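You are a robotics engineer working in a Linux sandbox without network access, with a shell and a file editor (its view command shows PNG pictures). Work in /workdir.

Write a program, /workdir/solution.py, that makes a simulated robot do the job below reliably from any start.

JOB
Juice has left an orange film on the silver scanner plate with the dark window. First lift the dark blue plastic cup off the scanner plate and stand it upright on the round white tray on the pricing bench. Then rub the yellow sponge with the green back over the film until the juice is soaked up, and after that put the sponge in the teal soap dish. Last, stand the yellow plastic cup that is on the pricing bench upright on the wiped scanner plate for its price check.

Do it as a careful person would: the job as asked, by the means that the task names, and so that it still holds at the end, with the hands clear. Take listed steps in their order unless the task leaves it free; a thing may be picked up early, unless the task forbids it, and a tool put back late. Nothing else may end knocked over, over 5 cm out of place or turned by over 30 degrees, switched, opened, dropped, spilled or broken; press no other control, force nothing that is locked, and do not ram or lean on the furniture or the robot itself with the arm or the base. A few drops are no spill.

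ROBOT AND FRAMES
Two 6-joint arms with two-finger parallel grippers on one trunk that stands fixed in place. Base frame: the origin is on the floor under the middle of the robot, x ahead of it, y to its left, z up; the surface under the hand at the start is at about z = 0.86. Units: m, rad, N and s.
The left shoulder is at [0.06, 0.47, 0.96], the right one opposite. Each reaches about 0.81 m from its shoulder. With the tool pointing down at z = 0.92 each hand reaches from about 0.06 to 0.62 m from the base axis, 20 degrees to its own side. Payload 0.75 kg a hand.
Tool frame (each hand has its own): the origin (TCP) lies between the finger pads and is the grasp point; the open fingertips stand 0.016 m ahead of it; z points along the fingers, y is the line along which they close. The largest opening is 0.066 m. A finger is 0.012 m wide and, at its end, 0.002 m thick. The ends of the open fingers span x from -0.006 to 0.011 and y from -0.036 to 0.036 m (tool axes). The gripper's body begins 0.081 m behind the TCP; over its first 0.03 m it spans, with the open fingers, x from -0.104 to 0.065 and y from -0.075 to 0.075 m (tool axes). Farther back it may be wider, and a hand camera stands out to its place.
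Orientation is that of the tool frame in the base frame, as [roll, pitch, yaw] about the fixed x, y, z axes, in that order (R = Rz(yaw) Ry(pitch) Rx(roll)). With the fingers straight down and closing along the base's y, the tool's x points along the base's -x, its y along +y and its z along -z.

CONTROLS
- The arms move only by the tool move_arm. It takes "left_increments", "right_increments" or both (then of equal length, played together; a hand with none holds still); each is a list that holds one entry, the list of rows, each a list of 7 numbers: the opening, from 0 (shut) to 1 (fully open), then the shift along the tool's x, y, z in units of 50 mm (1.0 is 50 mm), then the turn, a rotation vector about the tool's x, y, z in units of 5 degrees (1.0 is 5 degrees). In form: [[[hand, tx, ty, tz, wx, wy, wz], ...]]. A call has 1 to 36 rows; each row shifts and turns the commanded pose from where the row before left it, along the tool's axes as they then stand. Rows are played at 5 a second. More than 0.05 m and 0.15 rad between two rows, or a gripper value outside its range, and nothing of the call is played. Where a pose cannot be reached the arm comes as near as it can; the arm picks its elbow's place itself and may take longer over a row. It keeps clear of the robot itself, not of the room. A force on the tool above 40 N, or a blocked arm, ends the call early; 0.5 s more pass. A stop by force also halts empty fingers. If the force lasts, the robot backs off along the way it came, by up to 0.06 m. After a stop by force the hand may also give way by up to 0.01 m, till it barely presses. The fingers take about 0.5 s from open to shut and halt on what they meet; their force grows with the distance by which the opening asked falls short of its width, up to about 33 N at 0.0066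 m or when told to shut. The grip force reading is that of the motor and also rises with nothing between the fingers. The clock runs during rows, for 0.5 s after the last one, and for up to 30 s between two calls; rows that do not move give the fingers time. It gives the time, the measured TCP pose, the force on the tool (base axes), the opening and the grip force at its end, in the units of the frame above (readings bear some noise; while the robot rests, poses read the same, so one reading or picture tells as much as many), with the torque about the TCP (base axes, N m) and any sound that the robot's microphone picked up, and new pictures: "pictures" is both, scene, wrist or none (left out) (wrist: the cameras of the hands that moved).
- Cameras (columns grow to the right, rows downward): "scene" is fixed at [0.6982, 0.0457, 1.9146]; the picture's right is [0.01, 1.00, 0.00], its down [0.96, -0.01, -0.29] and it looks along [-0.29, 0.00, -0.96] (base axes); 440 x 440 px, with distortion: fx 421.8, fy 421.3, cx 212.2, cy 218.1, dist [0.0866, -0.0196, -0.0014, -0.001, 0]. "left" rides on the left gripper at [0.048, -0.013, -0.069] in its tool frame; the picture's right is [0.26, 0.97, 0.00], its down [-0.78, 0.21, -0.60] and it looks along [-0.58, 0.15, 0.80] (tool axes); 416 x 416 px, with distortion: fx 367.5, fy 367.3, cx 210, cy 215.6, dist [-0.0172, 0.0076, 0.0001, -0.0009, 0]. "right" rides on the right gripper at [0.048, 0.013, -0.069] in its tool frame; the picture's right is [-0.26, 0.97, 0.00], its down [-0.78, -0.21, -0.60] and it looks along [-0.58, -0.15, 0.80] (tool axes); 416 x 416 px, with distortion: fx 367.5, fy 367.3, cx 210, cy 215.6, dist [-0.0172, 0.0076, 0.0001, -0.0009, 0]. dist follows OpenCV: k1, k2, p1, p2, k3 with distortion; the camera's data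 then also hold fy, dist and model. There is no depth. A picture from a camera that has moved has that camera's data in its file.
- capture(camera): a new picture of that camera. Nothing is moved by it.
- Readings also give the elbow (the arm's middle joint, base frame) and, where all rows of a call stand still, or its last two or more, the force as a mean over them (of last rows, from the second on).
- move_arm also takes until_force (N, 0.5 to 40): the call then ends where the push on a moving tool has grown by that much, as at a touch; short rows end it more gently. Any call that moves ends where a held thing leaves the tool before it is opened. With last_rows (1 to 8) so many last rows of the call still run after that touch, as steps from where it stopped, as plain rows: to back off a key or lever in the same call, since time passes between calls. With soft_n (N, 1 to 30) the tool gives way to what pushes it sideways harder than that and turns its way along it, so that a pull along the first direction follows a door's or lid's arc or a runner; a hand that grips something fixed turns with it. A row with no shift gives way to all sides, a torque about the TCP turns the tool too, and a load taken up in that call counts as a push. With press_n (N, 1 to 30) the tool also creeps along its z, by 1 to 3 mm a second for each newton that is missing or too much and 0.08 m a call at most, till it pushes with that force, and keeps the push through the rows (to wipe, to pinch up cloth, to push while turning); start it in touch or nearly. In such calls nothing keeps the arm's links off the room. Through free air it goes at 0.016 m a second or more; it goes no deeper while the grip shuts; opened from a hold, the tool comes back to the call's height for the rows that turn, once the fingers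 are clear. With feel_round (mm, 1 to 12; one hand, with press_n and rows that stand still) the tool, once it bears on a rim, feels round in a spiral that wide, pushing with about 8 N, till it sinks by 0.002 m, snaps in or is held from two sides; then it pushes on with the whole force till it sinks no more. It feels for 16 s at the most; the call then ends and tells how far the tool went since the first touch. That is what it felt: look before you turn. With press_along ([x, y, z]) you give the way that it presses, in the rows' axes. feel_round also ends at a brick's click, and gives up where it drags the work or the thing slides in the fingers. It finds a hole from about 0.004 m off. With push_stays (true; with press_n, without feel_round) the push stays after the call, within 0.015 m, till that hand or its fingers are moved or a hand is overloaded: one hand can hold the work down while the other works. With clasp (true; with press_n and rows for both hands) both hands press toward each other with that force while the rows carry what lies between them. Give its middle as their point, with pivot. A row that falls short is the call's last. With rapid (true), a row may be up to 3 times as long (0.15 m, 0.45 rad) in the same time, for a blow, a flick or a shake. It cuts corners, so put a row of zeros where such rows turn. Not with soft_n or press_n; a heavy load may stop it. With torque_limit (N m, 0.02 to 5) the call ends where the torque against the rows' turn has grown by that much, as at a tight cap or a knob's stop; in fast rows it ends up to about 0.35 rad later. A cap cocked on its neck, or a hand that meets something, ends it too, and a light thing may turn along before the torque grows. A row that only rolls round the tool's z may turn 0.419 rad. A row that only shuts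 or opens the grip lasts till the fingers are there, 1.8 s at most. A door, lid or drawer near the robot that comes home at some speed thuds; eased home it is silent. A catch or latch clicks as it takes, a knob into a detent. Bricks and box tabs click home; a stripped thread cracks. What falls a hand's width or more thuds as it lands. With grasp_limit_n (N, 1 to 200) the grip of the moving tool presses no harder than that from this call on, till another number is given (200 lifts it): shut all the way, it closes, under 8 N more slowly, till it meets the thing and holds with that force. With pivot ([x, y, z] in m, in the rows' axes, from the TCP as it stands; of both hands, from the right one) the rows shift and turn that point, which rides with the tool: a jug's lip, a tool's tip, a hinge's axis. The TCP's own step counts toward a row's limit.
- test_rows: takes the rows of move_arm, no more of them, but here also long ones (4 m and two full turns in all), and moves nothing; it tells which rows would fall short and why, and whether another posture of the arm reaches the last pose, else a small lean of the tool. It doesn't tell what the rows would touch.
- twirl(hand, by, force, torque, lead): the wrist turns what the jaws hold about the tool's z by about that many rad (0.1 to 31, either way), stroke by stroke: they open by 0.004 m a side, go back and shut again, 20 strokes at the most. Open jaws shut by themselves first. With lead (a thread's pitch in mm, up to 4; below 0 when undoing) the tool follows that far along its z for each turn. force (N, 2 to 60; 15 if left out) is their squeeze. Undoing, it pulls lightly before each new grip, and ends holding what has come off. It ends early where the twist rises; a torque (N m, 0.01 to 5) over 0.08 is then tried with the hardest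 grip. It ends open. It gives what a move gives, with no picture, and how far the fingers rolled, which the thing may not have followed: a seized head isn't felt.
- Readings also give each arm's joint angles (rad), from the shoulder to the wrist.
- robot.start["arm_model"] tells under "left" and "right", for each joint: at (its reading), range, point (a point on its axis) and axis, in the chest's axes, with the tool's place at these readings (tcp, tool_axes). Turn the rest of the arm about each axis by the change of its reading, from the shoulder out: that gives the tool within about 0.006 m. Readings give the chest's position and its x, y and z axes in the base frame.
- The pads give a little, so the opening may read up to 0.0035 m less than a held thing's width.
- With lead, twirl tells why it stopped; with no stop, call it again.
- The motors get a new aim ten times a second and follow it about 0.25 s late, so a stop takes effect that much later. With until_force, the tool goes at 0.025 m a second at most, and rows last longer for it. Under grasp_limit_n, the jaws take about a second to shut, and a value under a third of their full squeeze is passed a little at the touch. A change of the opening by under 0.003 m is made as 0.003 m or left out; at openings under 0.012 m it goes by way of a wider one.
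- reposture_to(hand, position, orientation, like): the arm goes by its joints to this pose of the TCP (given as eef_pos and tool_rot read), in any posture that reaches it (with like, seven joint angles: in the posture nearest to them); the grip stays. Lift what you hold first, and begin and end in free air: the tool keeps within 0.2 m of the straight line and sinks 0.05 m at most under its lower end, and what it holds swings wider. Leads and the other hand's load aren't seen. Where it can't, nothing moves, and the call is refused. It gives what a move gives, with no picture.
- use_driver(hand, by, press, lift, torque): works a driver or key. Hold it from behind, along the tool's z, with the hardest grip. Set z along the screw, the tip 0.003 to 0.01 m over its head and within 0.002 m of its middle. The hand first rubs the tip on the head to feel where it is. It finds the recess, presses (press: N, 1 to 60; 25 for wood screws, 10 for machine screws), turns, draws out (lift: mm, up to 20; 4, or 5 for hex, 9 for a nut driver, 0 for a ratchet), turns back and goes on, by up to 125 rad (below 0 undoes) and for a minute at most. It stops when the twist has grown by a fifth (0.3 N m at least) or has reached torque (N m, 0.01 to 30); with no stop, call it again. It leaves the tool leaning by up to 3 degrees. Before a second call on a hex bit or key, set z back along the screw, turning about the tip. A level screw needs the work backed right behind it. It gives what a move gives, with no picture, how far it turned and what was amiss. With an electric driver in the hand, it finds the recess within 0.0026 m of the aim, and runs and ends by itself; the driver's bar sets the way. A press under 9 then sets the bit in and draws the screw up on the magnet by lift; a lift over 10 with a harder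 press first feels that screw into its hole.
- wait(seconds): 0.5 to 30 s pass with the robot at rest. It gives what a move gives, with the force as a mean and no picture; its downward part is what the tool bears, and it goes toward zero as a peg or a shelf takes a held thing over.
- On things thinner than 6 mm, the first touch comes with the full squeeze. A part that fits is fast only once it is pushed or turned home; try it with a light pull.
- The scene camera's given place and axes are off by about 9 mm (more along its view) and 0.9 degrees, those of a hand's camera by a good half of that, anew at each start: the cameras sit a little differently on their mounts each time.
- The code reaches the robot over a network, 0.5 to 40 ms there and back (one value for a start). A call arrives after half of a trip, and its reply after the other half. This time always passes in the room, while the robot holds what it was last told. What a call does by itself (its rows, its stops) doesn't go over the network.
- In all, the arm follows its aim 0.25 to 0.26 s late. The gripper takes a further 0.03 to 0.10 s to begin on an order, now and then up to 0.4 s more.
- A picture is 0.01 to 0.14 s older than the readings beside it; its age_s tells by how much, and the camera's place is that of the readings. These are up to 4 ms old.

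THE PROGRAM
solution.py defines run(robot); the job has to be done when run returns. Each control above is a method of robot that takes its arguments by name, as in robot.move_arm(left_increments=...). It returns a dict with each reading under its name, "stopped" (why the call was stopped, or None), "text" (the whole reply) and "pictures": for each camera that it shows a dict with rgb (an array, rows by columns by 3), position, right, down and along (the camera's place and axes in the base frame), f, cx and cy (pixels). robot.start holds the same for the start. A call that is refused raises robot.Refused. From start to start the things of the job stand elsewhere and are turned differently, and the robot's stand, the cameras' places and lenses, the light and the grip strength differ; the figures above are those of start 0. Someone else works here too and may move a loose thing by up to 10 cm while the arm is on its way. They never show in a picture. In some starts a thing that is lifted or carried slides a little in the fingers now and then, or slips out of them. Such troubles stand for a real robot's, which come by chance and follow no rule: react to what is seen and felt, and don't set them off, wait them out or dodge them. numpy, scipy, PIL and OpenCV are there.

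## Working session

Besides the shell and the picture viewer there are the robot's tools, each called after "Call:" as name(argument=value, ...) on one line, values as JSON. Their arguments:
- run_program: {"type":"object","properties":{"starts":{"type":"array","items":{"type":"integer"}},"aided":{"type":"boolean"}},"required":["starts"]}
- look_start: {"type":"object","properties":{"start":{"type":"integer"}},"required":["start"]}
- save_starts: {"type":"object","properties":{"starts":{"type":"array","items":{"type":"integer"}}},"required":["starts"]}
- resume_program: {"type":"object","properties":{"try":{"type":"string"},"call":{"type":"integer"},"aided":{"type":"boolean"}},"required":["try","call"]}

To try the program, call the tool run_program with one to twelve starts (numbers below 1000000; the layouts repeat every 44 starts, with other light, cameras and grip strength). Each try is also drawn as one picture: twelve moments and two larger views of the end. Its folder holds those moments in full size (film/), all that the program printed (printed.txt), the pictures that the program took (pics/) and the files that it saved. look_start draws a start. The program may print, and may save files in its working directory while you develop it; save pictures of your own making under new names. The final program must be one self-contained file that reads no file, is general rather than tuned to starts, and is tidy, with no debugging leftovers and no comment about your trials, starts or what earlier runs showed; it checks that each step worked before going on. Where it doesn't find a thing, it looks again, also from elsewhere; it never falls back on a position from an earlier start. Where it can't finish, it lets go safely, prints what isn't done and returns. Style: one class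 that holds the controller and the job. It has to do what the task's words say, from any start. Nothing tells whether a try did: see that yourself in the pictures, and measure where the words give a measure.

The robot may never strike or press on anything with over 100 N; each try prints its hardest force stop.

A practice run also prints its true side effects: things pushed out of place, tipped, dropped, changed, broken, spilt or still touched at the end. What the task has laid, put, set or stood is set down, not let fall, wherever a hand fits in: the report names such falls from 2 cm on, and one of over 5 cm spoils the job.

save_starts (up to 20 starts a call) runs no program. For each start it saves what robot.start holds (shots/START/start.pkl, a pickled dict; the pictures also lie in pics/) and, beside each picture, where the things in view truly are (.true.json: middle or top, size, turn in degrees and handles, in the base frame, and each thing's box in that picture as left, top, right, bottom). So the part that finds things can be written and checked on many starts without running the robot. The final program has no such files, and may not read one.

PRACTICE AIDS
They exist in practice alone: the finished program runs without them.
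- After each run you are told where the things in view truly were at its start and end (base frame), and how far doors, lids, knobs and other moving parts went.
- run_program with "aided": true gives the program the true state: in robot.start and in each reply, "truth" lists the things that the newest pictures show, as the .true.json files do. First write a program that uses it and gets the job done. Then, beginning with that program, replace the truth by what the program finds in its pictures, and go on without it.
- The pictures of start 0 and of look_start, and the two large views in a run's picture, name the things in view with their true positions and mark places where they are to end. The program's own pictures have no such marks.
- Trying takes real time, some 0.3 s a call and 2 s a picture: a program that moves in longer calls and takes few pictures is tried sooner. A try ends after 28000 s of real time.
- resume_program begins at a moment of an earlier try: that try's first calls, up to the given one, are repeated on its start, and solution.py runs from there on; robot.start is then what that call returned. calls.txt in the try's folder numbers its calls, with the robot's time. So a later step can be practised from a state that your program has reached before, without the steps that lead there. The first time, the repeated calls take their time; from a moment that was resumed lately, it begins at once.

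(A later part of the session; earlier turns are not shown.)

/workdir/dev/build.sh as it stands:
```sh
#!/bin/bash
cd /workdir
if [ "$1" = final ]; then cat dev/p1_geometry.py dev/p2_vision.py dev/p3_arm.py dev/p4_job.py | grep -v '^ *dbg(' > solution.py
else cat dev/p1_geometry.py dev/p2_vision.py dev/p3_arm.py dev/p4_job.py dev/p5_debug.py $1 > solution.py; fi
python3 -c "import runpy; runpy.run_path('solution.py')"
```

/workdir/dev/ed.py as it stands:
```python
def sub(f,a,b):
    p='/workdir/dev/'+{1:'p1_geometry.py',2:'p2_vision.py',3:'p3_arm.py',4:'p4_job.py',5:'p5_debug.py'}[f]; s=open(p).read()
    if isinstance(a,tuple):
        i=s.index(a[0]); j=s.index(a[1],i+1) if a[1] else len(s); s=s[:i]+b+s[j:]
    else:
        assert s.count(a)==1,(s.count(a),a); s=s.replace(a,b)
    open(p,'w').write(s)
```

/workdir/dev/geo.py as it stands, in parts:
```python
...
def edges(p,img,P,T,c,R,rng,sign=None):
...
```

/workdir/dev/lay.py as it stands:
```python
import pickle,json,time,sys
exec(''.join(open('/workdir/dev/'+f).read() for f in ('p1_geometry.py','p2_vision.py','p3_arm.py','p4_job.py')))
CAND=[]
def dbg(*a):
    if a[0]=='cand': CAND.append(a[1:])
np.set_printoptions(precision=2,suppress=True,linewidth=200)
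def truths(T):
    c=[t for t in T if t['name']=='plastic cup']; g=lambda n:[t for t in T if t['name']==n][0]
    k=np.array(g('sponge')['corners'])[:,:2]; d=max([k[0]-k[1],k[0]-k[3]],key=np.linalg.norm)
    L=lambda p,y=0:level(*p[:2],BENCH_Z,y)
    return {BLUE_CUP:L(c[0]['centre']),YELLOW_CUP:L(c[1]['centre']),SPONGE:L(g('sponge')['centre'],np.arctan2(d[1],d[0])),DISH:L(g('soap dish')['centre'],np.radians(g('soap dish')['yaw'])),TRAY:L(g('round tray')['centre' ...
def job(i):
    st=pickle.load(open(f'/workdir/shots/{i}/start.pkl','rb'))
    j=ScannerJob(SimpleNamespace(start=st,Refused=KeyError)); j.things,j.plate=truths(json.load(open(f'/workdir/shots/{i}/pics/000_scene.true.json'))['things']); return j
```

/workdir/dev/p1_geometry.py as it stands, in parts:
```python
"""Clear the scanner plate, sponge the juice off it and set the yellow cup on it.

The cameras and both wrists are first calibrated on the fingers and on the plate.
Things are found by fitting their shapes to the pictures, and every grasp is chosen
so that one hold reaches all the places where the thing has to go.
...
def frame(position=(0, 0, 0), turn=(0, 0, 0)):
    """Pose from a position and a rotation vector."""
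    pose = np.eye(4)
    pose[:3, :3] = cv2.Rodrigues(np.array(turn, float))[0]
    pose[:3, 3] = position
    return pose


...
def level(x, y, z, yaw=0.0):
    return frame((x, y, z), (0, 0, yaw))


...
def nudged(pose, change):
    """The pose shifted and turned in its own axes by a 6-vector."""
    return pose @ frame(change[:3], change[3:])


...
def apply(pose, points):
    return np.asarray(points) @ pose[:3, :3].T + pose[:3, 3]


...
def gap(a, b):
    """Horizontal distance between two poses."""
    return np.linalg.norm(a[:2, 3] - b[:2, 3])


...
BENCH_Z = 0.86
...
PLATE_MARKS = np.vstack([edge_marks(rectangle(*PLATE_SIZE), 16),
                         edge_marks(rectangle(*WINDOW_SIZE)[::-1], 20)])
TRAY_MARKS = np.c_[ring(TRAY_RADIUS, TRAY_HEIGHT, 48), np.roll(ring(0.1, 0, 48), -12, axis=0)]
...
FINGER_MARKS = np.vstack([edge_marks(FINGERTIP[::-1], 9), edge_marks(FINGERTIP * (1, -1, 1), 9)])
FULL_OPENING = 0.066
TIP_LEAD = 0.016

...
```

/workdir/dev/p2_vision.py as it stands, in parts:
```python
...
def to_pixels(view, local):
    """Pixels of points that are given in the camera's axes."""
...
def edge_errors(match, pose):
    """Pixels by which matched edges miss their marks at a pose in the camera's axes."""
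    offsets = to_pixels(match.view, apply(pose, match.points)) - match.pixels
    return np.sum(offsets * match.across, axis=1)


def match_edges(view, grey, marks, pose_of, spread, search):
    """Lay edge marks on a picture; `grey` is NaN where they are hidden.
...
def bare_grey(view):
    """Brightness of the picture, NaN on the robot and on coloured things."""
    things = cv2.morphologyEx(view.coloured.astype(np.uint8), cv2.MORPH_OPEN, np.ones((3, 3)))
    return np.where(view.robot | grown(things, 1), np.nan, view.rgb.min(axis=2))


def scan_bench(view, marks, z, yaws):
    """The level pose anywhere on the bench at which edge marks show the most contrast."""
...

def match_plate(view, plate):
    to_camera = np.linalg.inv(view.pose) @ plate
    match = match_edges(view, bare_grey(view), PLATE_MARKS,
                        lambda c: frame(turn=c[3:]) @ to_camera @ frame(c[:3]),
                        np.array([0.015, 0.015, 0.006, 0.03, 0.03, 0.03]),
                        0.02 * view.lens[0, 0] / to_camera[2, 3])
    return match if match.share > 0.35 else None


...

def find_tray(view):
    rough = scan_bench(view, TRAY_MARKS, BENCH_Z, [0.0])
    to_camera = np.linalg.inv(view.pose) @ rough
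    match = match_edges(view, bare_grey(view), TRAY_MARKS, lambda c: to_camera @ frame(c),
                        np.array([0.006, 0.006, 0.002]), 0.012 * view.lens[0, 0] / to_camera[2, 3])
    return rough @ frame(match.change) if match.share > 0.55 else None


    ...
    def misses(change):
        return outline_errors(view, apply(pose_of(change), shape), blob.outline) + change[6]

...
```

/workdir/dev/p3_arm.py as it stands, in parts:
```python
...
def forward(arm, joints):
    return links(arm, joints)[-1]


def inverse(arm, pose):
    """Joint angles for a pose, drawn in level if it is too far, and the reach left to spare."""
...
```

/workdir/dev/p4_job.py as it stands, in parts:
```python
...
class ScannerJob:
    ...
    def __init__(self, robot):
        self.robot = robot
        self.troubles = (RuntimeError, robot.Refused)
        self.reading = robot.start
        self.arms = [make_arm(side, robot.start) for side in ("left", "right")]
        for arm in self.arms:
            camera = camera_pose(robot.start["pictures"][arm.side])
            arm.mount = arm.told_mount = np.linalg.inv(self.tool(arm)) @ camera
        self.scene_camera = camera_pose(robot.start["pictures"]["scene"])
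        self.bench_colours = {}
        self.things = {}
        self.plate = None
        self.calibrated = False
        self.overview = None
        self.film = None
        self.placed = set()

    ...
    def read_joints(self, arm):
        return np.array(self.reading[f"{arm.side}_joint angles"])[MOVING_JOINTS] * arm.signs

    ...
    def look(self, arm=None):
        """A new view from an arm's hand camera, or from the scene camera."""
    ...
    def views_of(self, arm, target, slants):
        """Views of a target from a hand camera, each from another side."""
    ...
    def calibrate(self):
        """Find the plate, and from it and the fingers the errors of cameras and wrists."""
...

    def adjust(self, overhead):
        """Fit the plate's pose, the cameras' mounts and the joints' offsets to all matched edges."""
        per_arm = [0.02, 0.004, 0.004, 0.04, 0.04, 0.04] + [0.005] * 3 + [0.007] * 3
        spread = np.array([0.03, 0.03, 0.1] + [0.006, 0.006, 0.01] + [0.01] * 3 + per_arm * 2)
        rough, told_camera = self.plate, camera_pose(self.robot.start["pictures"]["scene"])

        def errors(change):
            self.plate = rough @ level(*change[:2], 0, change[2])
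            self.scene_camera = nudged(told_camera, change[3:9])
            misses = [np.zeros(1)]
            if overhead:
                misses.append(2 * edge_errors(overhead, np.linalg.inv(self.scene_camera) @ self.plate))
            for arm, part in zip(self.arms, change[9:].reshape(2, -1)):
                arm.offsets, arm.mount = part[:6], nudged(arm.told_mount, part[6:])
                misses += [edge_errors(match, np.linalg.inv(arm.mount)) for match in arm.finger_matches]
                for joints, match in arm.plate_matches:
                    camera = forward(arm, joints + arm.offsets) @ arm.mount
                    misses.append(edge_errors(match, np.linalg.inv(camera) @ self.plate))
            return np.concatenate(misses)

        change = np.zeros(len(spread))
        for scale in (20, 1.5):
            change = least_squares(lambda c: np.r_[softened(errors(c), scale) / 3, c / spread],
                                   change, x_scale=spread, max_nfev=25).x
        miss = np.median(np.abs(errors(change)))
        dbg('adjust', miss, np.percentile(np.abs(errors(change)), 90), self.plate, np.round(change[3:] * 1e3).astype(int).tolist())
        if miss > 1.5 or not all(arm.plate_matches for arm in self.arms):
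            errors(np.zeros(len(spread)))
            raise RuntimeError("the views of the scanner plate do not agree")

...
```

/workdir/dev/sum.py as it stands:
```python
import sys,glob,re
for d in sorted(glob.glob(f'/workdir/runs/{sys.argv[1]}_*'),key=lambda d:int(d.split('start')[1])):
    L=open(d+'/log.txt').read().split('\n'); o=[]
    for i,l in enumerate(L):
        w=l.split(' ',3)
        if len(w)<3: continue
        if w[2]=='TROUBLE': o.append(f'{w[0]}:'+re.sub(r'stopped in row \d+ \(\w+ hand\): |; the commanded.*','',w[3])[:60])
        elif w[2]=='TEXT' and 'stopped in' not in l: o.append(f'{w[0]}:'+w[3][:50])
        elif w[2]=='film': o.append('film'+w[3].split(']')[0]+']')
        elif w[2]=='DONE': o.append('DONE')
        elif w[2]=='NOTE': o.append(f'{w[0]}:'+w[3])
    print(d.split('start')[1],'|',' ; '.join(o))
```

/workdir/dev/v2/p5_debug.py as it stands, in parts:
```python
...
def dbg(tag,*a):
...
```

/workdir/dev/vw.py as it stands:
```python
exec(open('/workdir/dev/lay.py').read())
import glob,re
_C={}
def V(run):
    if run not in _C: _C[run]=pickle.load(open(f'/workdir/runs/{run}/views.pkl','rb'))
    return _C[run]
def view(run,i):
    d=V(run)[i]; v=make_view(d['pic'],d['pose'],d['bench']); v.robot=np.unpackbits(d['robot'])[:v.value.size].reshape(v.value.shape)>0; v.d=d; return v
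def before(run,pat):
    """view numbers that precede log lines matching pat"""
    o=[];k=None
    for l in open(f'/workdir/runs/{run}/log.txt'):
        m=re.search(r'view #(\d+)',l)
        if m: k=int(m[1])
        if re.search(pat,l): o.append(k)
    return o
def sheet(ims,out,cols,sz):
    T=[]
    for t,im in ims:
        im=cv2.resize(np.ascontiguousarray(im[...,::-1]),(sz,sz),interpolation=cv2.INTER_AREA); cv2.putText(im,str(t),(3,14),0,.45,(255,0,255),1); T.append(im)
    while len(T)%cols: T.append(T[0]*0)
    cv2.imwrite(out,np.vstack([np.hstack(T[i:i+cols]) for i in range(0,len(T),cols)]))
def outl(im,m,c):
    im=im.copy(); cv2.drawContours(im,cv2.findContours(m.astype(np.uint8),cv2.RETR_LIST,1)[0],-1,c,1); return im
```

```bash
cd /workdir && grep 'find sponge \[0.4[0-9] ' runs/023_start27/log.txt | cut -c1-150; python3 - <<'E'
import glob,re,numpy as np,collections
n=collections.Counter();miss=[];fs=[];ps=[]
for f in sorted(glob.glob('/workdir/runs/0[12]*/log.txt')):
    if f.split('/')[3][:3] in('010','021') or '024_start15' in f: continue
    S={'left':'','right':''}
    for l in open(f):
        w=l.split()
        if len(w)>5 and w[2]=='cal':
            S[w[3]]+=('f' if w[4]=='None' else '')+('x' if w[5]=='None' else '+')
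            if w[4]!='None': fs.append(float(w[4]))
            if w[5]!='None': ps.append(float(w[5]))
        if len(w)>4 and w[2]=='adjust': miss.append((float(w[3]),float(w[4]),f.split('/')[3]))
    for k in S: n[S[k]]+=1
print(n,len(miss),sorted(miss)[-3:],sorted(miss,key=lambda m:m[1])[-4:],sorted(fs)[:5],np.percentile(ps,[0,5,25,50]))
E
cat > /tmp/t5.py <<'E'
exec(open('/workdir/dev/vw.py').read())
def sh(v):
    rough=scan_bench(v,TRAY_MARKS,BENCH_Z,[0.0]); tc=np.linalg.inv(v.pose)@rough
    m=match_edges(v,bare_grey(v),TRAY_MARKS,lambda c:tc@frame(c),np.array([.006,.006,.002]),0.012*v.lens[0,0]/tc[2,3]); return m.share,rough@frame(m.change)
r='024_start21'
print([(i,round(float(s),2),int(gap(p,level(.393,-.115,0))*1e3)) for i in range(55,66) for s,p in [sh(view(r,i))]])
o=[]
for d in glob.glob('/workdir/runs/023_*'):
    r=d.split('/')[-1]; i=before(r,' holds ')[1]+1; v=view(r,i); s,p=sh(v); o.append((round(float(s),2),int(gap(p,sh(view(r,before(r,' survey ')[0]))[1])*1e3)))
print(o)
E
python3 /tmp/t5.py
```

```text
39 110s find sponge [0.49 0.5 0.52 0.95] (356 18 860 y56)
Counter({'+++': 65, '++xx+': 19, '+xxx+': 12, '++x+': 7, '+xx++': 5, '++xxf+': 3, 'f+++': 2, 'f+f+fxfxf+': 2, '': 2, 'f+xxx+': 2, 'f++xx+': 2, 'x+++': 1, 'f++x+': 1, 'f+fxx++': 1, 'f++f+': 1, '+xfxfx+': 1, 'f+xxxf+': 1, 'f+fxxx+': 1, 'f+f+xx+': 1, '+f+xfxf+': 1, '++xfxf+': 1, 'f+fxfxx+': 1, '++f+': 1, 'f++xxf+': 1}) 66 [(0.286, 0.9, '023_start25'), (0.313, 0.697, '011_start23'), (0.315, 0.727, '024_start21')] [(0.248, 0.802, '013_start23'), (0.231, 0.824, '013_start50'), (0.281, 0.861, '015_start9'), (0.286, 0.9, '023_start25')] [0.611, 0.611, 0.611, 0.611, 0.611] [0.354   0.40195 0.48075 0.562  ]
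[(55, 1.0, 2), (56, 0.58, 7), (57, 0.1, 241), (58, 0.25, 13), (59, 0.06, 573), (60, 0.1, 274), (61, 0.17, 354), (62, 0.54, 6), (63, 0.1, 460), (64, 0.04, 260), (65, 1.0, 2)]
[(0.67, 0), (0.65, 0), (0.69, 0), (0.71, 0), (0.75, 0), (0.83, 0), (0.85, 0), (0.62, 0), (0.69, 0), (0.69, 0), (0.73, 0), (0.75, 0)]
```

```bash
cd /workdir && python3 - <<'E'
exec(open('dev/ed.py').read())
sub(2,"return rough @ frame(match.change) if match.share > 0.55 else None","return rough @ frame(match.change) if match.share > 0.4 else None")
E
cat > /tmp/t6.py <<'E'
exec(open('/workdir/dev/vw.py').read())
import os
from multiprocessing import Pool
st=job(0)
def one(r):
    o=[]; M={}
    for w in V(r):
        if w['cam']!='scene' and w['cam'] not in M: M[w['cam']]=np.linalg.inv(w['tools'][w['cam']])@w['pose']
    for i in before(r,' cal '):
        v=view(r,i); mount=M[v.d['cam']]
        m=match_edges(v,np.minimum(v.value,0.8),FINGER_MARKS,lambda c:np.linalg.inv(frame(c)@mount),np.full(3,0.005),25)
        used=np.array([np.any(np.all(m.points==p,axis=1)) for p in FINGER_MARKS[:,:3]])
        tc=np.linalg.inv(v.pose)@v.d['plate']
        p=match_edges(v,bare_grey(v),PLATE_MARKS,lambda c:frame(turn=c[3:])@tc@frame(c[:3]),np.array([0.015,0.015,0.006,0.03,0.03,0.03]),0.02*v.lens[0,0]/tc[2,3])
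        o.append((r,v.d['cam'],i,m.share,m.change*1e3,used,p.share,to_pixels(v,apply(frame(turn=p.change[3:])@tc@frame(p.change[:3]),PLATE_MARKS[:,:3])),to_pixels(v,apply(np.linalg.inv(frame(m.change)@mount),FINGER_MARKS[:,:3]))))
    _C.clear(); return o
runs=[os.path.basename(d) for k in ('013','018','023') for d in glob.glob(f'/workdir/runs/{k}_*')]
with Pool(4) as P: R=sum(P.map(one,runs),[])
pickle.dump(R,open('/tmp/cal.pkl','wb'))
print(np.percentile([x[3] for x in R],[0,5,25,50,75,100])); print(np.mean([x[5] for x in R],axis=0).reshape(6,9).mean(1))
for lo,hi in((0,.4),(.4,.5),(.5,.6),(.6,.7),(.7,1.1)):
    e=[np.abs(x[4]-np.median([y[4] for y in R if y[:2]==x[:2]],axis=0)).max() for x in R if lo<=x[3]<hi]
    if e: print(lo,len(e),np.percentile(e,[50,90,100]))
ims=[]
for x in sorted(R,key=lambda x:x[3])[:12:3]+[x for x in R if x[6]<=.35][::7][:8]:
    im=V(x[0])[x[2]]['pic']['rgb'].copy()
    for a,b in x[7]: cv2.circle(im,(int(a),int(b)),2,(255,0,0),-1)
    for (a,b),u in zip(x[8],x[5]): cv2.circle(im,(int(a),int(b)),2,(0,255,0) if u else (255,255,0),-1)
    ims.append(('f%.2f p%.2f'%(x[3],x[6]),im))
sheet(ims,'/tmp/a20.png',4,300)
E
python3 /tmp/t6.py
```

```text
[0.52 0.57 0.66 0.81 0.96 1.  ]
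[0.81 0.87 0.67 0.72 0.89 0.85]
0.5 23 [0.34 2.51 3.55]
0.6 47 [0.1  0.69 6.79]
0.7 129 [0.05 0.2  0.6 ]
```

View /tmp/a20.png

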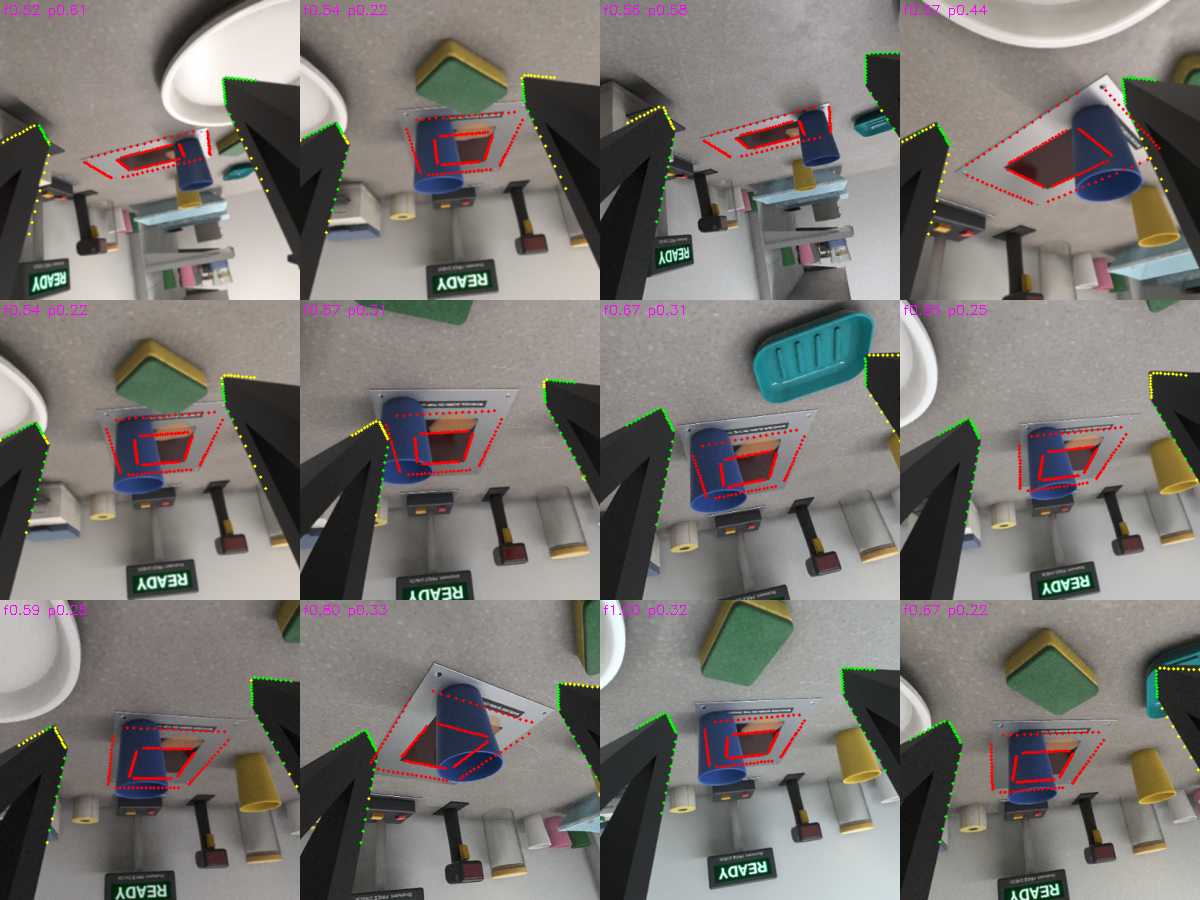

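```bash
cd /workdir && python3 - <<'E'
exec(open('dev/ed.py').read())
sub(2,('def match_plate(','def find_tray('),'''def match_plate(view, plate, doubt=1.0):
    """The plate's edges in a view, or None; `doubt` is 1 for a camera that is not calibrated."""
    to_camera = np.linalg.inv(view.pose) @ plate
    match = match_edges(view, bare_grey(view), PLATE_MARKS,
                        lambda c: frame(turn=c[3:]) @ to_camera @ frame(c[:3]),
                        doubt * np.array([0.015, 0.015, 0.006, 0.03, 0.03, 0.03]),
                        doubt * 0.02 * view.lens[0, 0] / to_camera[2, 3])
    return match if match.share > 0.4 else None


def match_fingers(view, mount):
    match = match_edges(view, np.minimum(view.value, 0.8), FINGER_MARKS,
                        lambda c: np.linalg.inv(nudged(mount, c)), MOUNT_SPREAD, 25)
    return match if match.share > 0.6 else None


''')
sub(1,"FULL_OPENING = 0.066\n","MOUNT_SPREAD = np.array([0.005] * 3 + [0.007] * 3)  # how far a hand camera sits off its told pose\nFULL_OPENING = 0.066\n")
sub(4,('        for arm in self.arms:\n            arm.finger_matches, arm.plate_matches','    def adjust('),'''        shots = [shot for arm in self.arms for shot in self.shoot_plate(arm)]
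        for doubt in (1.0, 0.3):
            for shot in shots:
                shot.view.pose = forward(shot.arm, shot.joints + shot.arm.offsets) @ shot.arm.mount
                shot.plate = match_plate(shot.view, self.plate, doubt)
            dbg('cal', [(shot.fingers and shot.fingers.share, shot.plate and shot.plate.share) for shot in shots])
            self.adjust(overhead, shots)
        self.calibrated = True

    def shoot_plate(self, arm):
        """Views of the plate from a hand, each with the joint angles and the fingers' edges."""
        for view in self.views_of(arm, self.plate, (0.8, 0.4, 0, -0.7)):
            fingers = match_fingers(view, arm.told_mount)
            if fingers and arm.mount is arm.told_mount:
                arm.mount = nudged(arm.told_mount, fingers.change)
                view = self.look(arm)
            yield SimpleNamespace(arm=arm, joints=self.read_joints(arm), view=view, fingers=fingers)

''')
sub(4,"    def adjust(self, overhead):","    def adjust(self, overhead, shots):")
sub(4,"per_arm = [0.02, 0.004, 0.004, 0.04, 0.04, 0.04] + [0.005] * 3 + [0.007] * 3","per_arm = [0.02, 0.004, 0.004, 0.04, 0.04, 0.04, *MOUNT_SPREAD]")
sub(4,('                misses += [edge_errors(match, np.linalg.inv(arm.mount))','            return np.concatenate'),'''            for shot in shots:
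                mount, tool = shot.arm.mount, forward(shot.arm, shot.joints + shot.arm.offsets)
                if shot.fingers:
                    misses.append(edge_errors(shot.fingers, np.linalg.inv(mount)))
                if shot.plate:
                    misses.append(edge_errors(shot.plate, np.linalg.inv(tool @ mount) @ self.plate))
''')
sub(4,"if miss > 1.5 or not all(arm.plate_matches for arm in self.arms):","if miss > 1.5 or len({shot.arm.side for shot in shots if shot.plate}) < 2:")
E
cat > /tmp/t7.py <<'E'
exec(open('/workdir/dev/vw.py').read())
import os
from multiprocessing import Pool
def one(r):
    global dbg
    L=[]; dbg=lambda *a:L.append(a); W=V(r); j=job(int(r.split('start')[1])%44); M={}
    j.robot.start['pictures']['scene']=W[0]['pic']
    for w in W:
        if w['cam']!='scene' and w['cam'] not in M: M[w['cam']]=np.linalg.inv(w['tools'][w['cam']])@w['pose']
    for a in j.arms: a.mount=a.told_mount=M[a.side]
    I=before(r,' cal '); j.find_plate=lambda:W[I[0]]['plate']; j.make_way=lambda:0; j.look=lambda:view(r,1)
    def shoot(arm):
        for i in I:
            if W[i]['cam']==arm.side:
                v=view(r,i); f=match_fingers(v,arm.told_mount)
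                if f and arm.mount is arm.told_mount: arm.mount=nudged(arm.told_mount,f.change)
                yield SimpleNamespace(arm=arm,joints=inverse(arm,W[i]['tools'][arm.side])[0],view=v,fingers=f)
    j.shoot_plate=shoot
    try: j.calibrate()
    except RuntimeError as e: return r+' FAIL'
    old=np.array(eval('['+[l for l in open(f'/workdir/runs/{r}/log.txt') if ' adjust ' in l][0].split('[')[1].replace(' ',',')))
    c=[a[1] for a in L if a[0]=='cal']; A=[a for a in L if a[0]=='adjust']; T=[t for w in W[:8] for t in w['truth'] if t['name']=='scanner plate'][0]['top']
    _C.clear()
    return '%s f%.2f %s>%s p90 %.2f d%d old%s new%s'%(r[-2:],min(x[0] or 0 for x in c[0]),*[''.join('+' if x[1] else 'x' for x in k) for k in c],A[1][2],np.abs(np.array(A[1][4])-old).max(),np.round((W[-1]['plate'][:2,3]-T[:2])*1e3).astype(int),np.round((j.plate[:2,3]-T[:2])*1e3).astype(int))
runs=[os.path.basename(d) for k in ('013','018','023') for d in glob.glob(f'/workdir/runs/{k}_*')]
with Pool(4) as P: print('\n'.join(P.map(one,runs)))
E
python3 /tmp/t7.py
```

```text
26 f0.78 +++++xx+>+++++xx+ p90 0.75 d11 old[-7  0] new[-6  1]
28 f0.00 ++++xxx+>+++++xx+ p90 0.63 d4 old[0 3] new[-1  2]
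50 f0.93 x+++++>++++++ p90 0.63 d4 old[3 2] new[3 2]
23 f1.00 x++++x>++++++ p90 0.71 d5 old[1 7] new[0 8]
79 f0.96 ++++xxx+>++++x+++ p90 0.70 d8 old[4 0] new[ 3 -1]
67 f0.96 x+++++>++++++ p90 0.72 d8 old[2 6] new[2 6]
35 f0.96 ++++xxx+>++++x+++ p90 0.75 d7 old[4 1] new[4 0]
63 f0.67 ++++xx++>++++++++ p90 0.66 d5 old[10  2] new[10  2]
63 f0.00 x+++xx++>++++++++ p90 0.62 d9 old[11  2] new[11  2]
t0 f0.96 ++++xxx+>+++++xx+ p90 0.53 d3 old[0 7] new[0 7]
t6 f0.93 x+++++>++++++ p90 0.49 d7 old[3 2] new[2 3]
t1 f0.96 ++++x+++>++++x+++ p90 0.59 d2 old[-4  2] new[-4  2]
12 f0.65 +++++xx+>+++++xx+ p90 0.52 d3 old[0 3] new[0 2]
28 f0.00 +++++xx+>+++++xx+ p90 0.67 d1 old[0 1] new[0 1]
25 f0.96 +++++xx+>++++xxx+ p90 0.89 d4 old[-7  5] new[-6  4]
21 f0.96 +++++xx+>+++++xx+ p90 0.56 d2 old[-3 -4] new[-3 -4]
16 f0.96 +++++xx+>+++++xx+ p90 0.57 d9 old[ 3 -7] new[ 3 -6]
17 f0.96 ++++xxx+>++++++x+ p90 0.53 d4 old[ 1 -9] new[ 2 -9]
22 f0.96 +++++xx>+++++++ p90 0.56 d5 old[-4 -5] new[-4 -5]
29 f0.93 +++++xx+>+++++xx+ p90 0.65 d12 old[2 4] new[2 4]
27 f0.98 ++++xxx+>++++x+++ p90 0.60 d4 old[3 5] new[3 5]
18 f0.91 +++++xx+>+++++x++ p90 0.55 d3 old[4 1] new[4 1]
15 f0.93 +++++xx+>++++xxx+ p90 0.61 d3 old[ 4 -5] new[ 4 -6]
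13 f0.96 +++++xx+>+++++xx+ p90 0.61 d1 old[-8  0] new[-8  0]
30 f0.74 +++++xx+>+++++xx+ p90 0.78 d11 old[3 2] new[4 2]
32 f0.91 ++++xx++>++++++++ p90 0.60 d7 old[ 3 -3] new[ 3 -3]
```

```bash
cd /workdir && dev/build.sh && cat > dev/cupz.py <<'E'
exec(open('/workdir/dev/vw.py').read())
import os
A=[]
for k in sys.argv[1:]:
  for d in sorted(glob.glob(f'/workdir/runs/{k}_*')):
    r=os.path.basename(d); W=V(r); step='';o=[]
    for l in list(open(d+'/log.txt'))+['STEP']:
        m=re.search(r'view #(\d+)',l)
        if m: i=int(m[1])
        if 'STEP' in l:
            if o and (min(x[0] for x in o)<-13 or np.ptp([x[0] for x in o])>5): print(r,step.split()[-5],o)
            A+=o; step=l; o=[]
        m=re.search(r'holds 0 \((-?\d+) (-?\d+) (\d+)',l)
        if m and 'cup' in step:
            e=np.array(list(map(int,m.groups())))/1e3; c=[t for t in W[i]['truth'] if t['name']=='plastic cup' and np.hypot(*(t['centre'][:2]-e[:2]))<0.06]
            if c: o.append((round((c[0]['foot_top_z'][0]-e[2])*1e3),c[0]['tilt']))
    _C.clear()
print(len(A),np.percentile(A,[1,5,25,50,95],axis=0).T)
E
python3 dev/cupz.py 011 013 018 019 020 022 023; grep -l 'cup is not in the hand' runs/0[01]*/log.txt runs/02[0-3]*/log.txt
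```

```text
023_start25 yellow [(-2, 6), (-13, 16)]
023_start27 yellow [(3, 2), (-9, 16)]
101 [[-10.  -8.  -4.  -2.   3.]
 [  1.   2.   4.   5.  11.]]
runs/011_start24/log.txt
```

```bash
cd /workdir && dev/build.sh && mkdir -p dev/v3 && cp dev/p[1-5]_*.py dev/v3/ && grep -c _exp solution.py
```

```text
0
```

Call:
run_program(starts=[33,34,36,38,39,111,114,119,140,182], aided=true)

```text
start 33: the program ran to its end; ended at 323 s after 144 calls; force stops 0; side effects: none; picture: runs/025_start33/film.png
truly, at the start (base frame, m): plastic cup middle [0.575, 0.142, 0.912], turned 27.0 degrees; round tray middle [0.421, -0.092, 0.876], turned 5.0 degrees; sponge middle [0.363, 0.308, 0.876]; soap dish middle [0.416, 0.468, 0.872], turned -14.0 degrees; plastic cup middle [0.56, 0.448, 0.91], turned -157.0 degrees; scanner plate top [0.66, 0.2, 0.862], turned -90.0 degrees; promotion sticker middle [0.542, -0.295, 0.861], turned -94.0 degrees; backing card middle [0.54, -0.33, 0.86], turned -94.0 degrees
truly, at the end (base frame, m): plastic cup middle [0.421, -0.097, 0.913], turned 36.0 degrees; round tray middle [0.421, -0.092, 0.876], turned 5.0 degrees; sponge middle [0.415, 0.469, 0.89]; soap dish middle [0.416, 0.468, 0.872], turned -14.0 degrees; plastic cup middle [0.665, 0.192, 0.912], turned -163.0 degrees; scanner plate top [0.66, 0.2, 0.862], turned -90.0 degrees; tea towel middle [0.593, -0.65, 0.863], its own corners [[0.473, -0.813, 0.861], [0.478, -0.811, 0.863], [0.477, -0.805, 0.864], [0.477, -0.8, 0.866]], 27% lying open
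truly, parts that move: barcode scanner trigger turns from 0 (shut) to 12 (open) degrees: -0 at the start, -0 to -0 on the way, -0 at the end; price checker switch turns from -12 (shut) to 12 (open) degrees: 12 at the start, 12 to 12 on the way, 12 at the end; clear key slides from 0 (shut) to 3 (open) mm: -0 at the start, -0 to -0 on the way, -0 at the end; print key slides from 0 (shut) to 3 (open) mm: -0 at the start, -0 to -0 on the way, -0 at the end; printer lid turns from 0 (shut) to 95 (open) degrees: -0 at the start, -0 to -0 on the way, -0 at the end

start 34: the program ran to its end; ended at 318 s after 148 calls; force stops 0; side effects: none; picture: runs/025_start34/film.png
truly, at the start (base frame, m): plastic cup middle [0.56, 0.09, 0.912], turned -90.0 degrees; round tray middle [0.336, -0.155, 0.876], turned -15.0 degrees; sponge middle [0.348, 0.188, 0.876]; soap dish middle [0.409, 0.382, 0.872], turned -22.0 degrees; plastic cup middle [0.704, 0.363, 0.91], turned -76.0 degrees; scanner plate top [0.66, 0.15, 0.862], turned -90.0 degrees; tea towel middle [0.593, -0.7, 0.863], its own corners [[0.473, -0.863, 0.861], [0.478, -0.861, 0.863], [0.477, -0.855, 0.864], [0.477, -0.85, 0.866]], 27% lying open; promotion sticker middle [0.537, -0.415, 0.861], turned -94.0 degrees; backing card middle [0.54, -0.38, 0.86], turned -94.0 degrees; promotion sticker middle [0.542, -0.345, 0.861], turned -94.0 degrees; delivery docket middle [0.7, -0.38, 0.86], turned -86.0 degrees
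truly, at the end (base frame, m): plastic cup middle [0.334, -0.162, 0.913], turned -165.0 degrees; round tray middle [0.336, -0.155, 0.876], turned -15.0 degrees; sponge middle [0.407, 0.381, 0.89]; soap dish middle [0.408, 0.381, 0.872], turned -22.0 degrees; plastic cup middle [0.671, 0.145, 0.912], turned -125.0 degrees; scanner plate top [0.66, 0.15, 0.862], turned -90.0 degrees; tea towel middle [0.593, -0.7, 0.863], its own corners [[0.473, -0.863, 0.861], [0.478, -0.861, 0.863], [0.477, -0.855, 0.864], [0.477, -0.85, 0.866]], 27% lying open
truly, parts that move: barcode scanner trigger turns from 0 (shut) to 12 (open) degrees: -0 at the start, -0 to -0 on the way, -0 at the end; price checker switch turns from -12 (shut) to 12 (open) degrees: 12 at the start, 12 to 12 on the way, 12 at the end; print key slides from 0 (shut) to 3 (open) mm: -0 at the start, -0 to -0 on the way, -0 at the end; printer lid turns from 0 (shut) to 95 (open) degrees: -0 at the start, -0 to -0 on the way, -0 at the end; clear key slides from 0 (shut) to 3 (open) mm: -0 at the start, -0 to -0 on the way, -0 at the end

start 36: the program ran to its end; ended at 322 s after 143 calls; force stops 0; side effects: none; picture: runs/025_start36/film.png
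truly, at the start (base frame, m): plastic cup middle [0.573, 0.141, 0.912], turned 7.0 degrees; round tray middle [0.37, -0.152, 0.876], turned 90.0 degrees; sponge middle [0.367, 0.081, 0.876]; soap dish middle [0.337, 0.413, 0.872], turned -154.0 degrees; plastic cup middle [0.575, 0.497, 0.91], turned -163.0 degrees; scanner plate top [0.66, 0.2, 0.862], turned -90.0 degrees; promotion sticker middle [0.542, -0.295, 0.861], turned -94.0 degrees
truly, at the end (base frame, m): plastic cup middle [0.365, -0.159, 0.913], turned -7.0 degrees; round tray middle [0.37, -0.152, 0.876], turned 90.0 degrees; sponge middle [0.338, 0.415, 0.89]; soap dish middle [0.337, 0.413, 0.872], turned -154.0 degrees; plastic cup middle [0.664, 0.195, 0.912], turned -168.0 degrees; scanner plate top [0.66, 0.2, 0.862], turned -90.0 degrees; tea towel middle [0.593, -0.65, 0.863], its own corners [[0.473, -0.813, 0.861], [0.478, -0.811, 0.863], [0.477, -0.805, 0.864], [0.477, -0.8, 0.866]], 27% lying open
truly, parts that move: price checker switch turns from -12 (shut) to 12 (open) degrees: 12 at the start, 12 to 12 on the way, 12 at the end; clear key slides from 0 (shut) to 3 (open) mm: -0 at the start, -0 to -0 on the way, -0 at the end; print key slides from 0 (shut) to 3 (open) mm: -0 at the start, -0 to -0 on the way, -0 at the end; printer lid turns from 0 (shut) to 95 (open) degrees: -0 at the start, -0 to -0 on the way, -0 at the end; barcode scanner trigger turns from 0 (shut) to 12 (open) degrees: -0 at the start, -0 to -0 on the way, -0 at the end

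start 38: the program ran to its end; ended at 332 s after 145 calls; force stops 0; side effects: none; picture: runs/025_start38/film.png
truly, at the start (base frame, m): plastic cup middle [0.56, 0.09, 0.912], turned -90.0 degrees; round tray middle [0.416, -0.147, 0.876], turned 80.0 degrees; sponge middle [0.317, 0.082, 0.876]; soap dish middle [0.434, 0.185, 0.872], turned -179.0 degrees; plastic cup middle [0.593, 0.342, 0.91], turned -91.0 degrees; scanner plate top [0.66, 0.15, 0.862], turned -90.0 degrees; promotion sticker middle [0.542, -0.345, 0.861], turned -94.0 degrees
truly, at the end (base frame, m): plastic cup middle [0.402, -0.147, 0.913], turned -156.0 degrees; round tray middle [0.416, -0.147, 0.876], turned 80.0 degrees; sponge middle [0.434, 0.186, 0.89]; soap dish middle [0.434, 0.185, 0.872], turned -179.0 degrees; plastic cup middle [0.669, 0.144, 0.912], turned -75.0 degrees; scanner plate top [0.66, 0.15, 0.862], turned -90.0 degrees; tea towel middle [0.593, -0.7, 0.863], its own corners [[0.473, -0.863, 0.861], [0.478, -0.861, 0.863], [0.477, -0.855, 0.864], [0.477, -0.85, 0.866]], 27% lying open
truly, parts that move: price checker switch turns from -12 (shut) to 12 (open) degrees: 12 at the start, 12 to 12 on the way, 12 at the end; clear key slides from 0 (shut) to 3 (open) mm: -0 at the start, -0 to -0 on the way, -0 at the end; print key slides from 0 (shut) to 3 (open) mm: -0 at the start, -0 to -0 on the way, -0 at the end; printer lid turns from 0 (shut) to 95 (open) degrees: -0 at the start, -0 to -0 on the way, -0 at the end; barcode scanner trigger turns from 0 (shut) to 12 (open) degrees: -0 at the start, -0 to -0 on the way, -0 at the end

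start 39: the program ran to its end; ended at 329 s after 147 calls; force stops 0; side effects: none; picture: runs/025_start39/film.png
truly, at the start (base frame, m): plastic cup middle [0.554, 0.099, 0.912], turned 157.0 degrees; round tray middle [0.351, -0.22, 0.876], turned 1.0 degrees; sponge middle [0.304, 0.201, 0.876]; soap dish middle [0.411, 0.382, 0.872], turned 134.0 degrees; plastic cup middle [0.665, 0.304, 0.91], turned 142.0 degrees; scanner plate top [0.66, 0.15, 0.862], turned -90.0 degrees
truly, at the end (base frame, m): plastic cup middle [0.332, -0.184, 0.913], turned 128.0 degrees; round tray middle [0.351, -0.22, 0.876], turned 1.0 degrees; sponge middle [0.412, 0.379, 0.891]; soap dish middle [0.411, 0.382, 0.872], turned 134.0 degrees; plastic cup middle [0.663, 0.153, 0.912], turned 112.0 degrees; scanner plate top [0.66, 0.15, 0.862], turned -90.0 degrees; tea towel middle [0.593, -0.7, 0.863], its own corners [[0.473, -0.863, 0.861], [0.478, -0.861, 0.863], [0.477, -0.855, 0.864], [0.477, -0.85, 0.866]], 27% lying open
truly, parts that move: barcode scanner trigger turns from 0 (shut) to 12 (open) degrees: -0 at the start, -0 to -0 on the way, -0 at the end; price checker switch turns from -12 (shut) to 12 (open) degrees: 12 at the start, 12 to 12 on the way, 12 at the end; print key slides from 0 (shut) to 3 (open) mm: -0 at the start, -0 to -0 on the way, -0 at the end; printer lid turns from 0 (shut) to 95 (open) degrees: -0 at the start, -0 to -0 on the way, -0 at the end; clear key slides from 0 (shut) to 3 (open) mm: -0 at the start, -0 to -0 on the way, -0 at the end

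start 111: the program ran to its end; ended at 426 s after 169 calls; force stops 0; side effects: none; picture: runs/025_start111/film.png
truly, at the start (base frame, m): plastic cup middle [0.56, -0.11, 0.912], turned -90.0 degrees; round tray middle [0.344, -0.429, 0.876], turned -97.0 degrees; sponge middle [0.402, -0.047, 0.876]; soap dish middle [0.324, 0.112, 0.872], turned -172.0 degrees; plastic cup middle [0.549, 0.236, 0.91], turned -59.0 degrees; scanner plate top [0.66, -0.05, 0.862], turned -90.0 degrees
truly, at the end (base frame, m): plastic cup middle [0.355, -0.424, 0.913], turned -125.0 degrees; round tray middle [0.344, -0.429, 0.876], turned -97.0 degrees; sponge middle [0.322, 0.106, 0.891]; soap dish middle [0.32, 0.104, 0.872], turned -173.0 degrees; plastic cup middle [0.623, -0.015, 0.912], turned -4.0 degrees; scanner plate top [0.66, -0.05, 0.862], turned -90.0 degrees; promotion sticker middle [0.538, -0.615, 0.861], turned -94.0 degrees; backing card middle [0.54, -0.58, 0.86], turned -94.0 degrees; promotion sticker middle [0.542, -0.545, 0.861], turned -94.0 degrees
truly, parts that move: print key slides from 0 (shut) to 3 (open) mm: -0 at the start, -0 to -0 on the way, -0 at the end; printer lid turns from 0 (shut) to 95 (open) degrees: -0 at the start, -0 to -0 on the way, -0 at the end; clear key slides from 0 (shut) to 3 (open) mm: -0 at the start, -0 to -0 on the way, -0 at the end; price checker switch turns from -12 (shut) to 12 (open) degrees: 12 at the start, 12 to 12 on the way, 12 at the end; barcode scanner trigger turns from 0 (shut) to 12 (open) degrees: -0 at the start, -0 to -0 on the way, -0 at the end

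start 114: the program ran to its end; ended at 337 s after 147 calls; force stops 0; side effects: none; picture: runs/025_start114/film.png
truly, at the start (base frame, m): plastic cup middle [0.57, 0.052, 0.912], turned -175.0 degrees; round tray middle [0.453, -0.178, 0.876], turned -70.0 degrees; sponge middle [0.453, 0.089, 0.876]; soap dish middle [0.436, 0.385, 0.872], turned -108.0 degrees; plastic cup middle [0.61, 0.315, 0.91], turned 70.0 degrees; scanner plate top [0.66, 0.1, 0.862], turned -90.0 degrees
truly, at the end (base frame, m): plastic cup middle [0.455, -0.189, 0.913], turned 104.0 degrees; round tray middle [0.453, -0.178, 0.876], turned -70.0 degrees; sponge middle [0.437, 0.387, 0.89]; soap dish middle [0.436, 0.385, 0.872], turned -108.0 degrees; plastic cup middle [0.649, 0.103, 0.912], turned 76.0 degrees; scanner plate top [0.66, 0.1, 0.862], turned -90.0 degrees; tea towel middle [0.593, -0.75, 0.863], its own corners [[0.473, -0.913, 0.861], [0.478, -0.911, 0.863], [0.477, -0.904, 0.864], [0.478, -0.9, 0.866]], 27% lying open; promotion sticker middle [0.538, -0.465, 0.861], turned -94.0 degrees; backing card middle [0.54, -0.43, 0.86], turned -94.0 degrees
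truly, parts that move: barcode scanner trigger turns from 0 (shut) to 12 (open) degrees: -0 at the start, -0 to -0 on the way, -0 at the end; price checker switch turns from -12 (shut) to 12 (open) degrees: 12 at the start, 12 to 12 on the way, 12 at the end; print key slides from 0 (shut) to 3 (open) mm: -0 at the start, -0 to -0 on the way, -0 at the end; printer lid turns from 0 (shut) to 95 (open) degrees: -0 at the start, -0 to -0 on the way, -0 at the end; clear key slides from 0 (shut) to 3 (open) mm: -0 at the start, -0 to -0 on the way, -0 at the end

start 119: the program ran to its end; ended at 375 s after 179 calls; force stops 0; side effects: none; picture: runs/025_start119/film.png
truly, at the start (base frame, m): plastic cup middle [0.568, -0.012, 0.912], turned 20.0 degrees; round tray middle [0.361, -0.206, 0.876], turned -9.0 degrees; sponge middle [0.462, 0.084, 0.876]; soap dish middle [0.424, 0.31, 0.872], turned -177.0 degrees; plastic cup middle [0.524, 0.184, 0.91], turned 162.0 degrees; scanner plate top [0.66, 0.05, 0.862], turned -90.0 degrees; tea towel middle [0.593, -0.8, 0.863], its own corners [[0.473, -0.963, 0.861], [0.478, -0.961, 0.863], [0.477, -0.954, 0.864], [0.478, -0.95, 0.866]], 27% lying open; backing card middle [0.54, -0.48, 0.86], turned -94.0 degrees; promotion sticker middle [0.542, -0.445, 0.861], turned -94.0 degrees; delivery docket middle [0.7, -0.48, 0.86], turned -86.0 degrees
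truly, at the end (base frame, m): plastic cup middle [0.367, -0.203, 0.913], turned -8.0 degrees; round tray middle [0.361, -0.206, 0.876], turned -9.0 degrees; sponge middle [0.425, 0.31, 0.891]; soap dish middle [0.422, 0.31, 0.872], turned -177.0 degrees; plastic cup middle [0.647, 0.063, 0.912], turned -155.0 degrees; backing card middle [0.54, -0.48, 0.86], turned -94.0 degrees; tea towel middle [0.593, -0.8, 0.863], its own corners [[0.473, -0.963, 0.861], [0.478, -0.961, 0.863], [0.477, -0.954, 0.864], [0.478, -0.95, 0.866]], 27% lying open; promotion sticker middle [0.542, -0.445, 0.861], turned -94.0 degrees
truly, parts that move: price checker switch turns from -12 (shut) to 12 (open) degrees: 12 at the start, 12 to 12 on the way, 12 at the end; print key slides from 0 (shut) to 3 (open) mm: -0 at the start, -0 to -0 on the way, -0 at the end; printer lid turns from 0 (shut) to 95 (open) degrees: -0 at the start, -0 to -0 on the way, -0 at the end; clear key slides from 0 (shut) to 3 (open) mm: -0 at the start, -0 to -0 on the way, -0 at the end; barcode scanner trigger turns from 0 (shut) to 12 (open) degrees: -0 at the start, -0 to -0 on the way, -0 at the end

start 140: the program ran to its end; ended at 384 s after 158 calls; force stops 0; side effects: none; picture: runs/025_start140/film.png
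truly, at the start (base frame, m): plastic cup middle [0.566, 0.101, 0.912], turned -61.0 degrees; round tray middle [0.326, -0.251, 0.876], turned -107.0 degrees; sponge middle [0.249, 0.064, 0.876]; soap dish middle [0.332, 0.287, 0.872], turned 63.0 degrees; plastic cup middle [0.558, 0.318, 0.91], turned -134.0 degrees; scanner plate top [0.66, 0.15, 0.862], turned -90.0 degrees; promotion sticker middle [0.542, -0.345, 0.861], turned -94.0 degrees
truly, at the end (base frame, m): plastic cup middle [0.306, -0.25, 0.913], turned -159.0 degrees; round tray middle [0.326, -0.251, 0.876], turned -107.0 degrees; sponge middle [0.333, 0.288, 0.891]; soap dish middle [0.332, 0.287, 0.872], turned 63.0 degrees; plastic cup middle [0.666, 0.142, 0.912], turned -126.0 degrees; tea towel middle [0.593, -0.7, 0.863], its own corners [[0.473, -0.863, 0.861], [0.478, -0.861, 0.863], [0.477, -0.855, 0.864], [0.477, -0.85, 0.866]], 27% lying open
truly, parts that move: barcode scanner trigger turns from 0 (shut) to 12 (open) degrees: -0 at the start, -0 to -0 on the way, -0 at the end; price checker switch turns from -12 (shut) to 12 (open) degrees: 12 at the start, 12 to 12 on the way, 12 at the end; clear key slides from 0 (shut) to 3 (open) mm: -0 at the start, -0 to -0 on the way, -0 at the end; print key slides from 0 (shut) to 3 (open) mm: -0 at the start, -0 to -0 on the way, -0 at the end; printer lid turns from 0 (shut) to 95 (open) degrees: -0 at the start, -0 to -0 on the way, -0 at the end

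start 182: the program ran to its end; ended at 401 s after 160 calls; force stops 0; side effects: none; picture: runs/025_start182/film.png
truly, at the start (base frame, m): plastic cup middle [0.577, -0.113, 0.912], turned 67.0 degrees; round tray middle [0.393, -0.357, 0.876], turned 91.0 degrees; sponge middle [0.366, -0.021, 0.876]; soap dish middle [0.484, 0.028, 0.873], turned -89.0 degrees; plastic cup middle [0.532, 0.213, 0.91], turned 99.0 degrees; scanner plate top [0.66, -0.05, 0.862], turned -90.0 degrees; promotion sticker middle [0.542, -0.545, 0.861], turned -94.0 degrees
truly, at the end (base frame, m): plastic cup middle [0.406, -0.358, 0.913], turned 57.0 degrees; round tray middle [0.393, -0.357, 0.876], turned 91.0 degrees; sponge middle [0.481, 0.031, 0.892]; soap dish middle [0.484, 0.027, 0.873], turned -89.0 degrees; plastic cup middle [0.637, -0.02, 0.912], turned 165.0 degrees; scanner plate top [0.66, -0.05, 0.862], turned -90.0 degrees; promotion sticker middle [0.538, -0.615, 0.861], turned -94.0 degrees; backing card middle [0.54, -0.58, 0.86], turned -94.0 degrees; promotion sticker middle [0.542, -0.545, 0.861], turned -94.0 degrees
truly, parts that move: barcode scanner trigger turns from 0 (shut) to 12 (open) degrees: -0 at the start, -0 to -0 on the way, -0 at the end; print key slides from 0 (shut) to 3 (open) mm: -0 at the start, -0 to -0 on the way, -0 at the end; printer lid turns from 0 (shut) to 95 (open) degrees: -0 at the start, -0 to -0 on the way, -0 at the end; clear key slides from 0 (shut) to 3 (open) mm: -0 at the start, -0 to -0 on the way, -0 at the end; price checker switch turns from -12 (shut) to 12 (open) degrees: 12 at the start, 12 to 12 on the way, 12 at the end
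```

```bash
cd /workdir && python3 dev/sum.py 025; python3 dev/cupz.py 025; for d in runs/025_*; do grep ' cal ' $d/log.txt | tail -1 | grep -o 'None' | wc -l; done | tr '\n' ' '
```

```text
33 | film[639 764] ; film[0 0 0] ; DONE
34 | film[564 764] ; film[0 0 0] ; DONE
36 | film[592 772] ; film[0 0 0] ; DONE
38 | film[399 779] ; film[0 0 0] ; DONE
39 | film[752 872] ; film[0 0 0] ; DONE
111 | film[605 780] ; film[49 65 62] ; film[0 0 0] ; DONE
114 | film[40 782] ; film[0 0 0] ; DONE
119 | film[648 773] ; film[0 0 0] ; 147:the yellow cup is no longer where it was ; DONE
140 | 43:the blue cup is no longer where it was ; film[1645 1974] ; film[0 0 0] ; DONE
182 | film[736 773] ; film[0 0 0] ; DONE
40 [[-7.61 -7.   -4.25 -2.5   2.  ]
 [ 1.    1.95  4.    6.    9.45]]
0 1 1 1 0 1 1 1 1 1 
```

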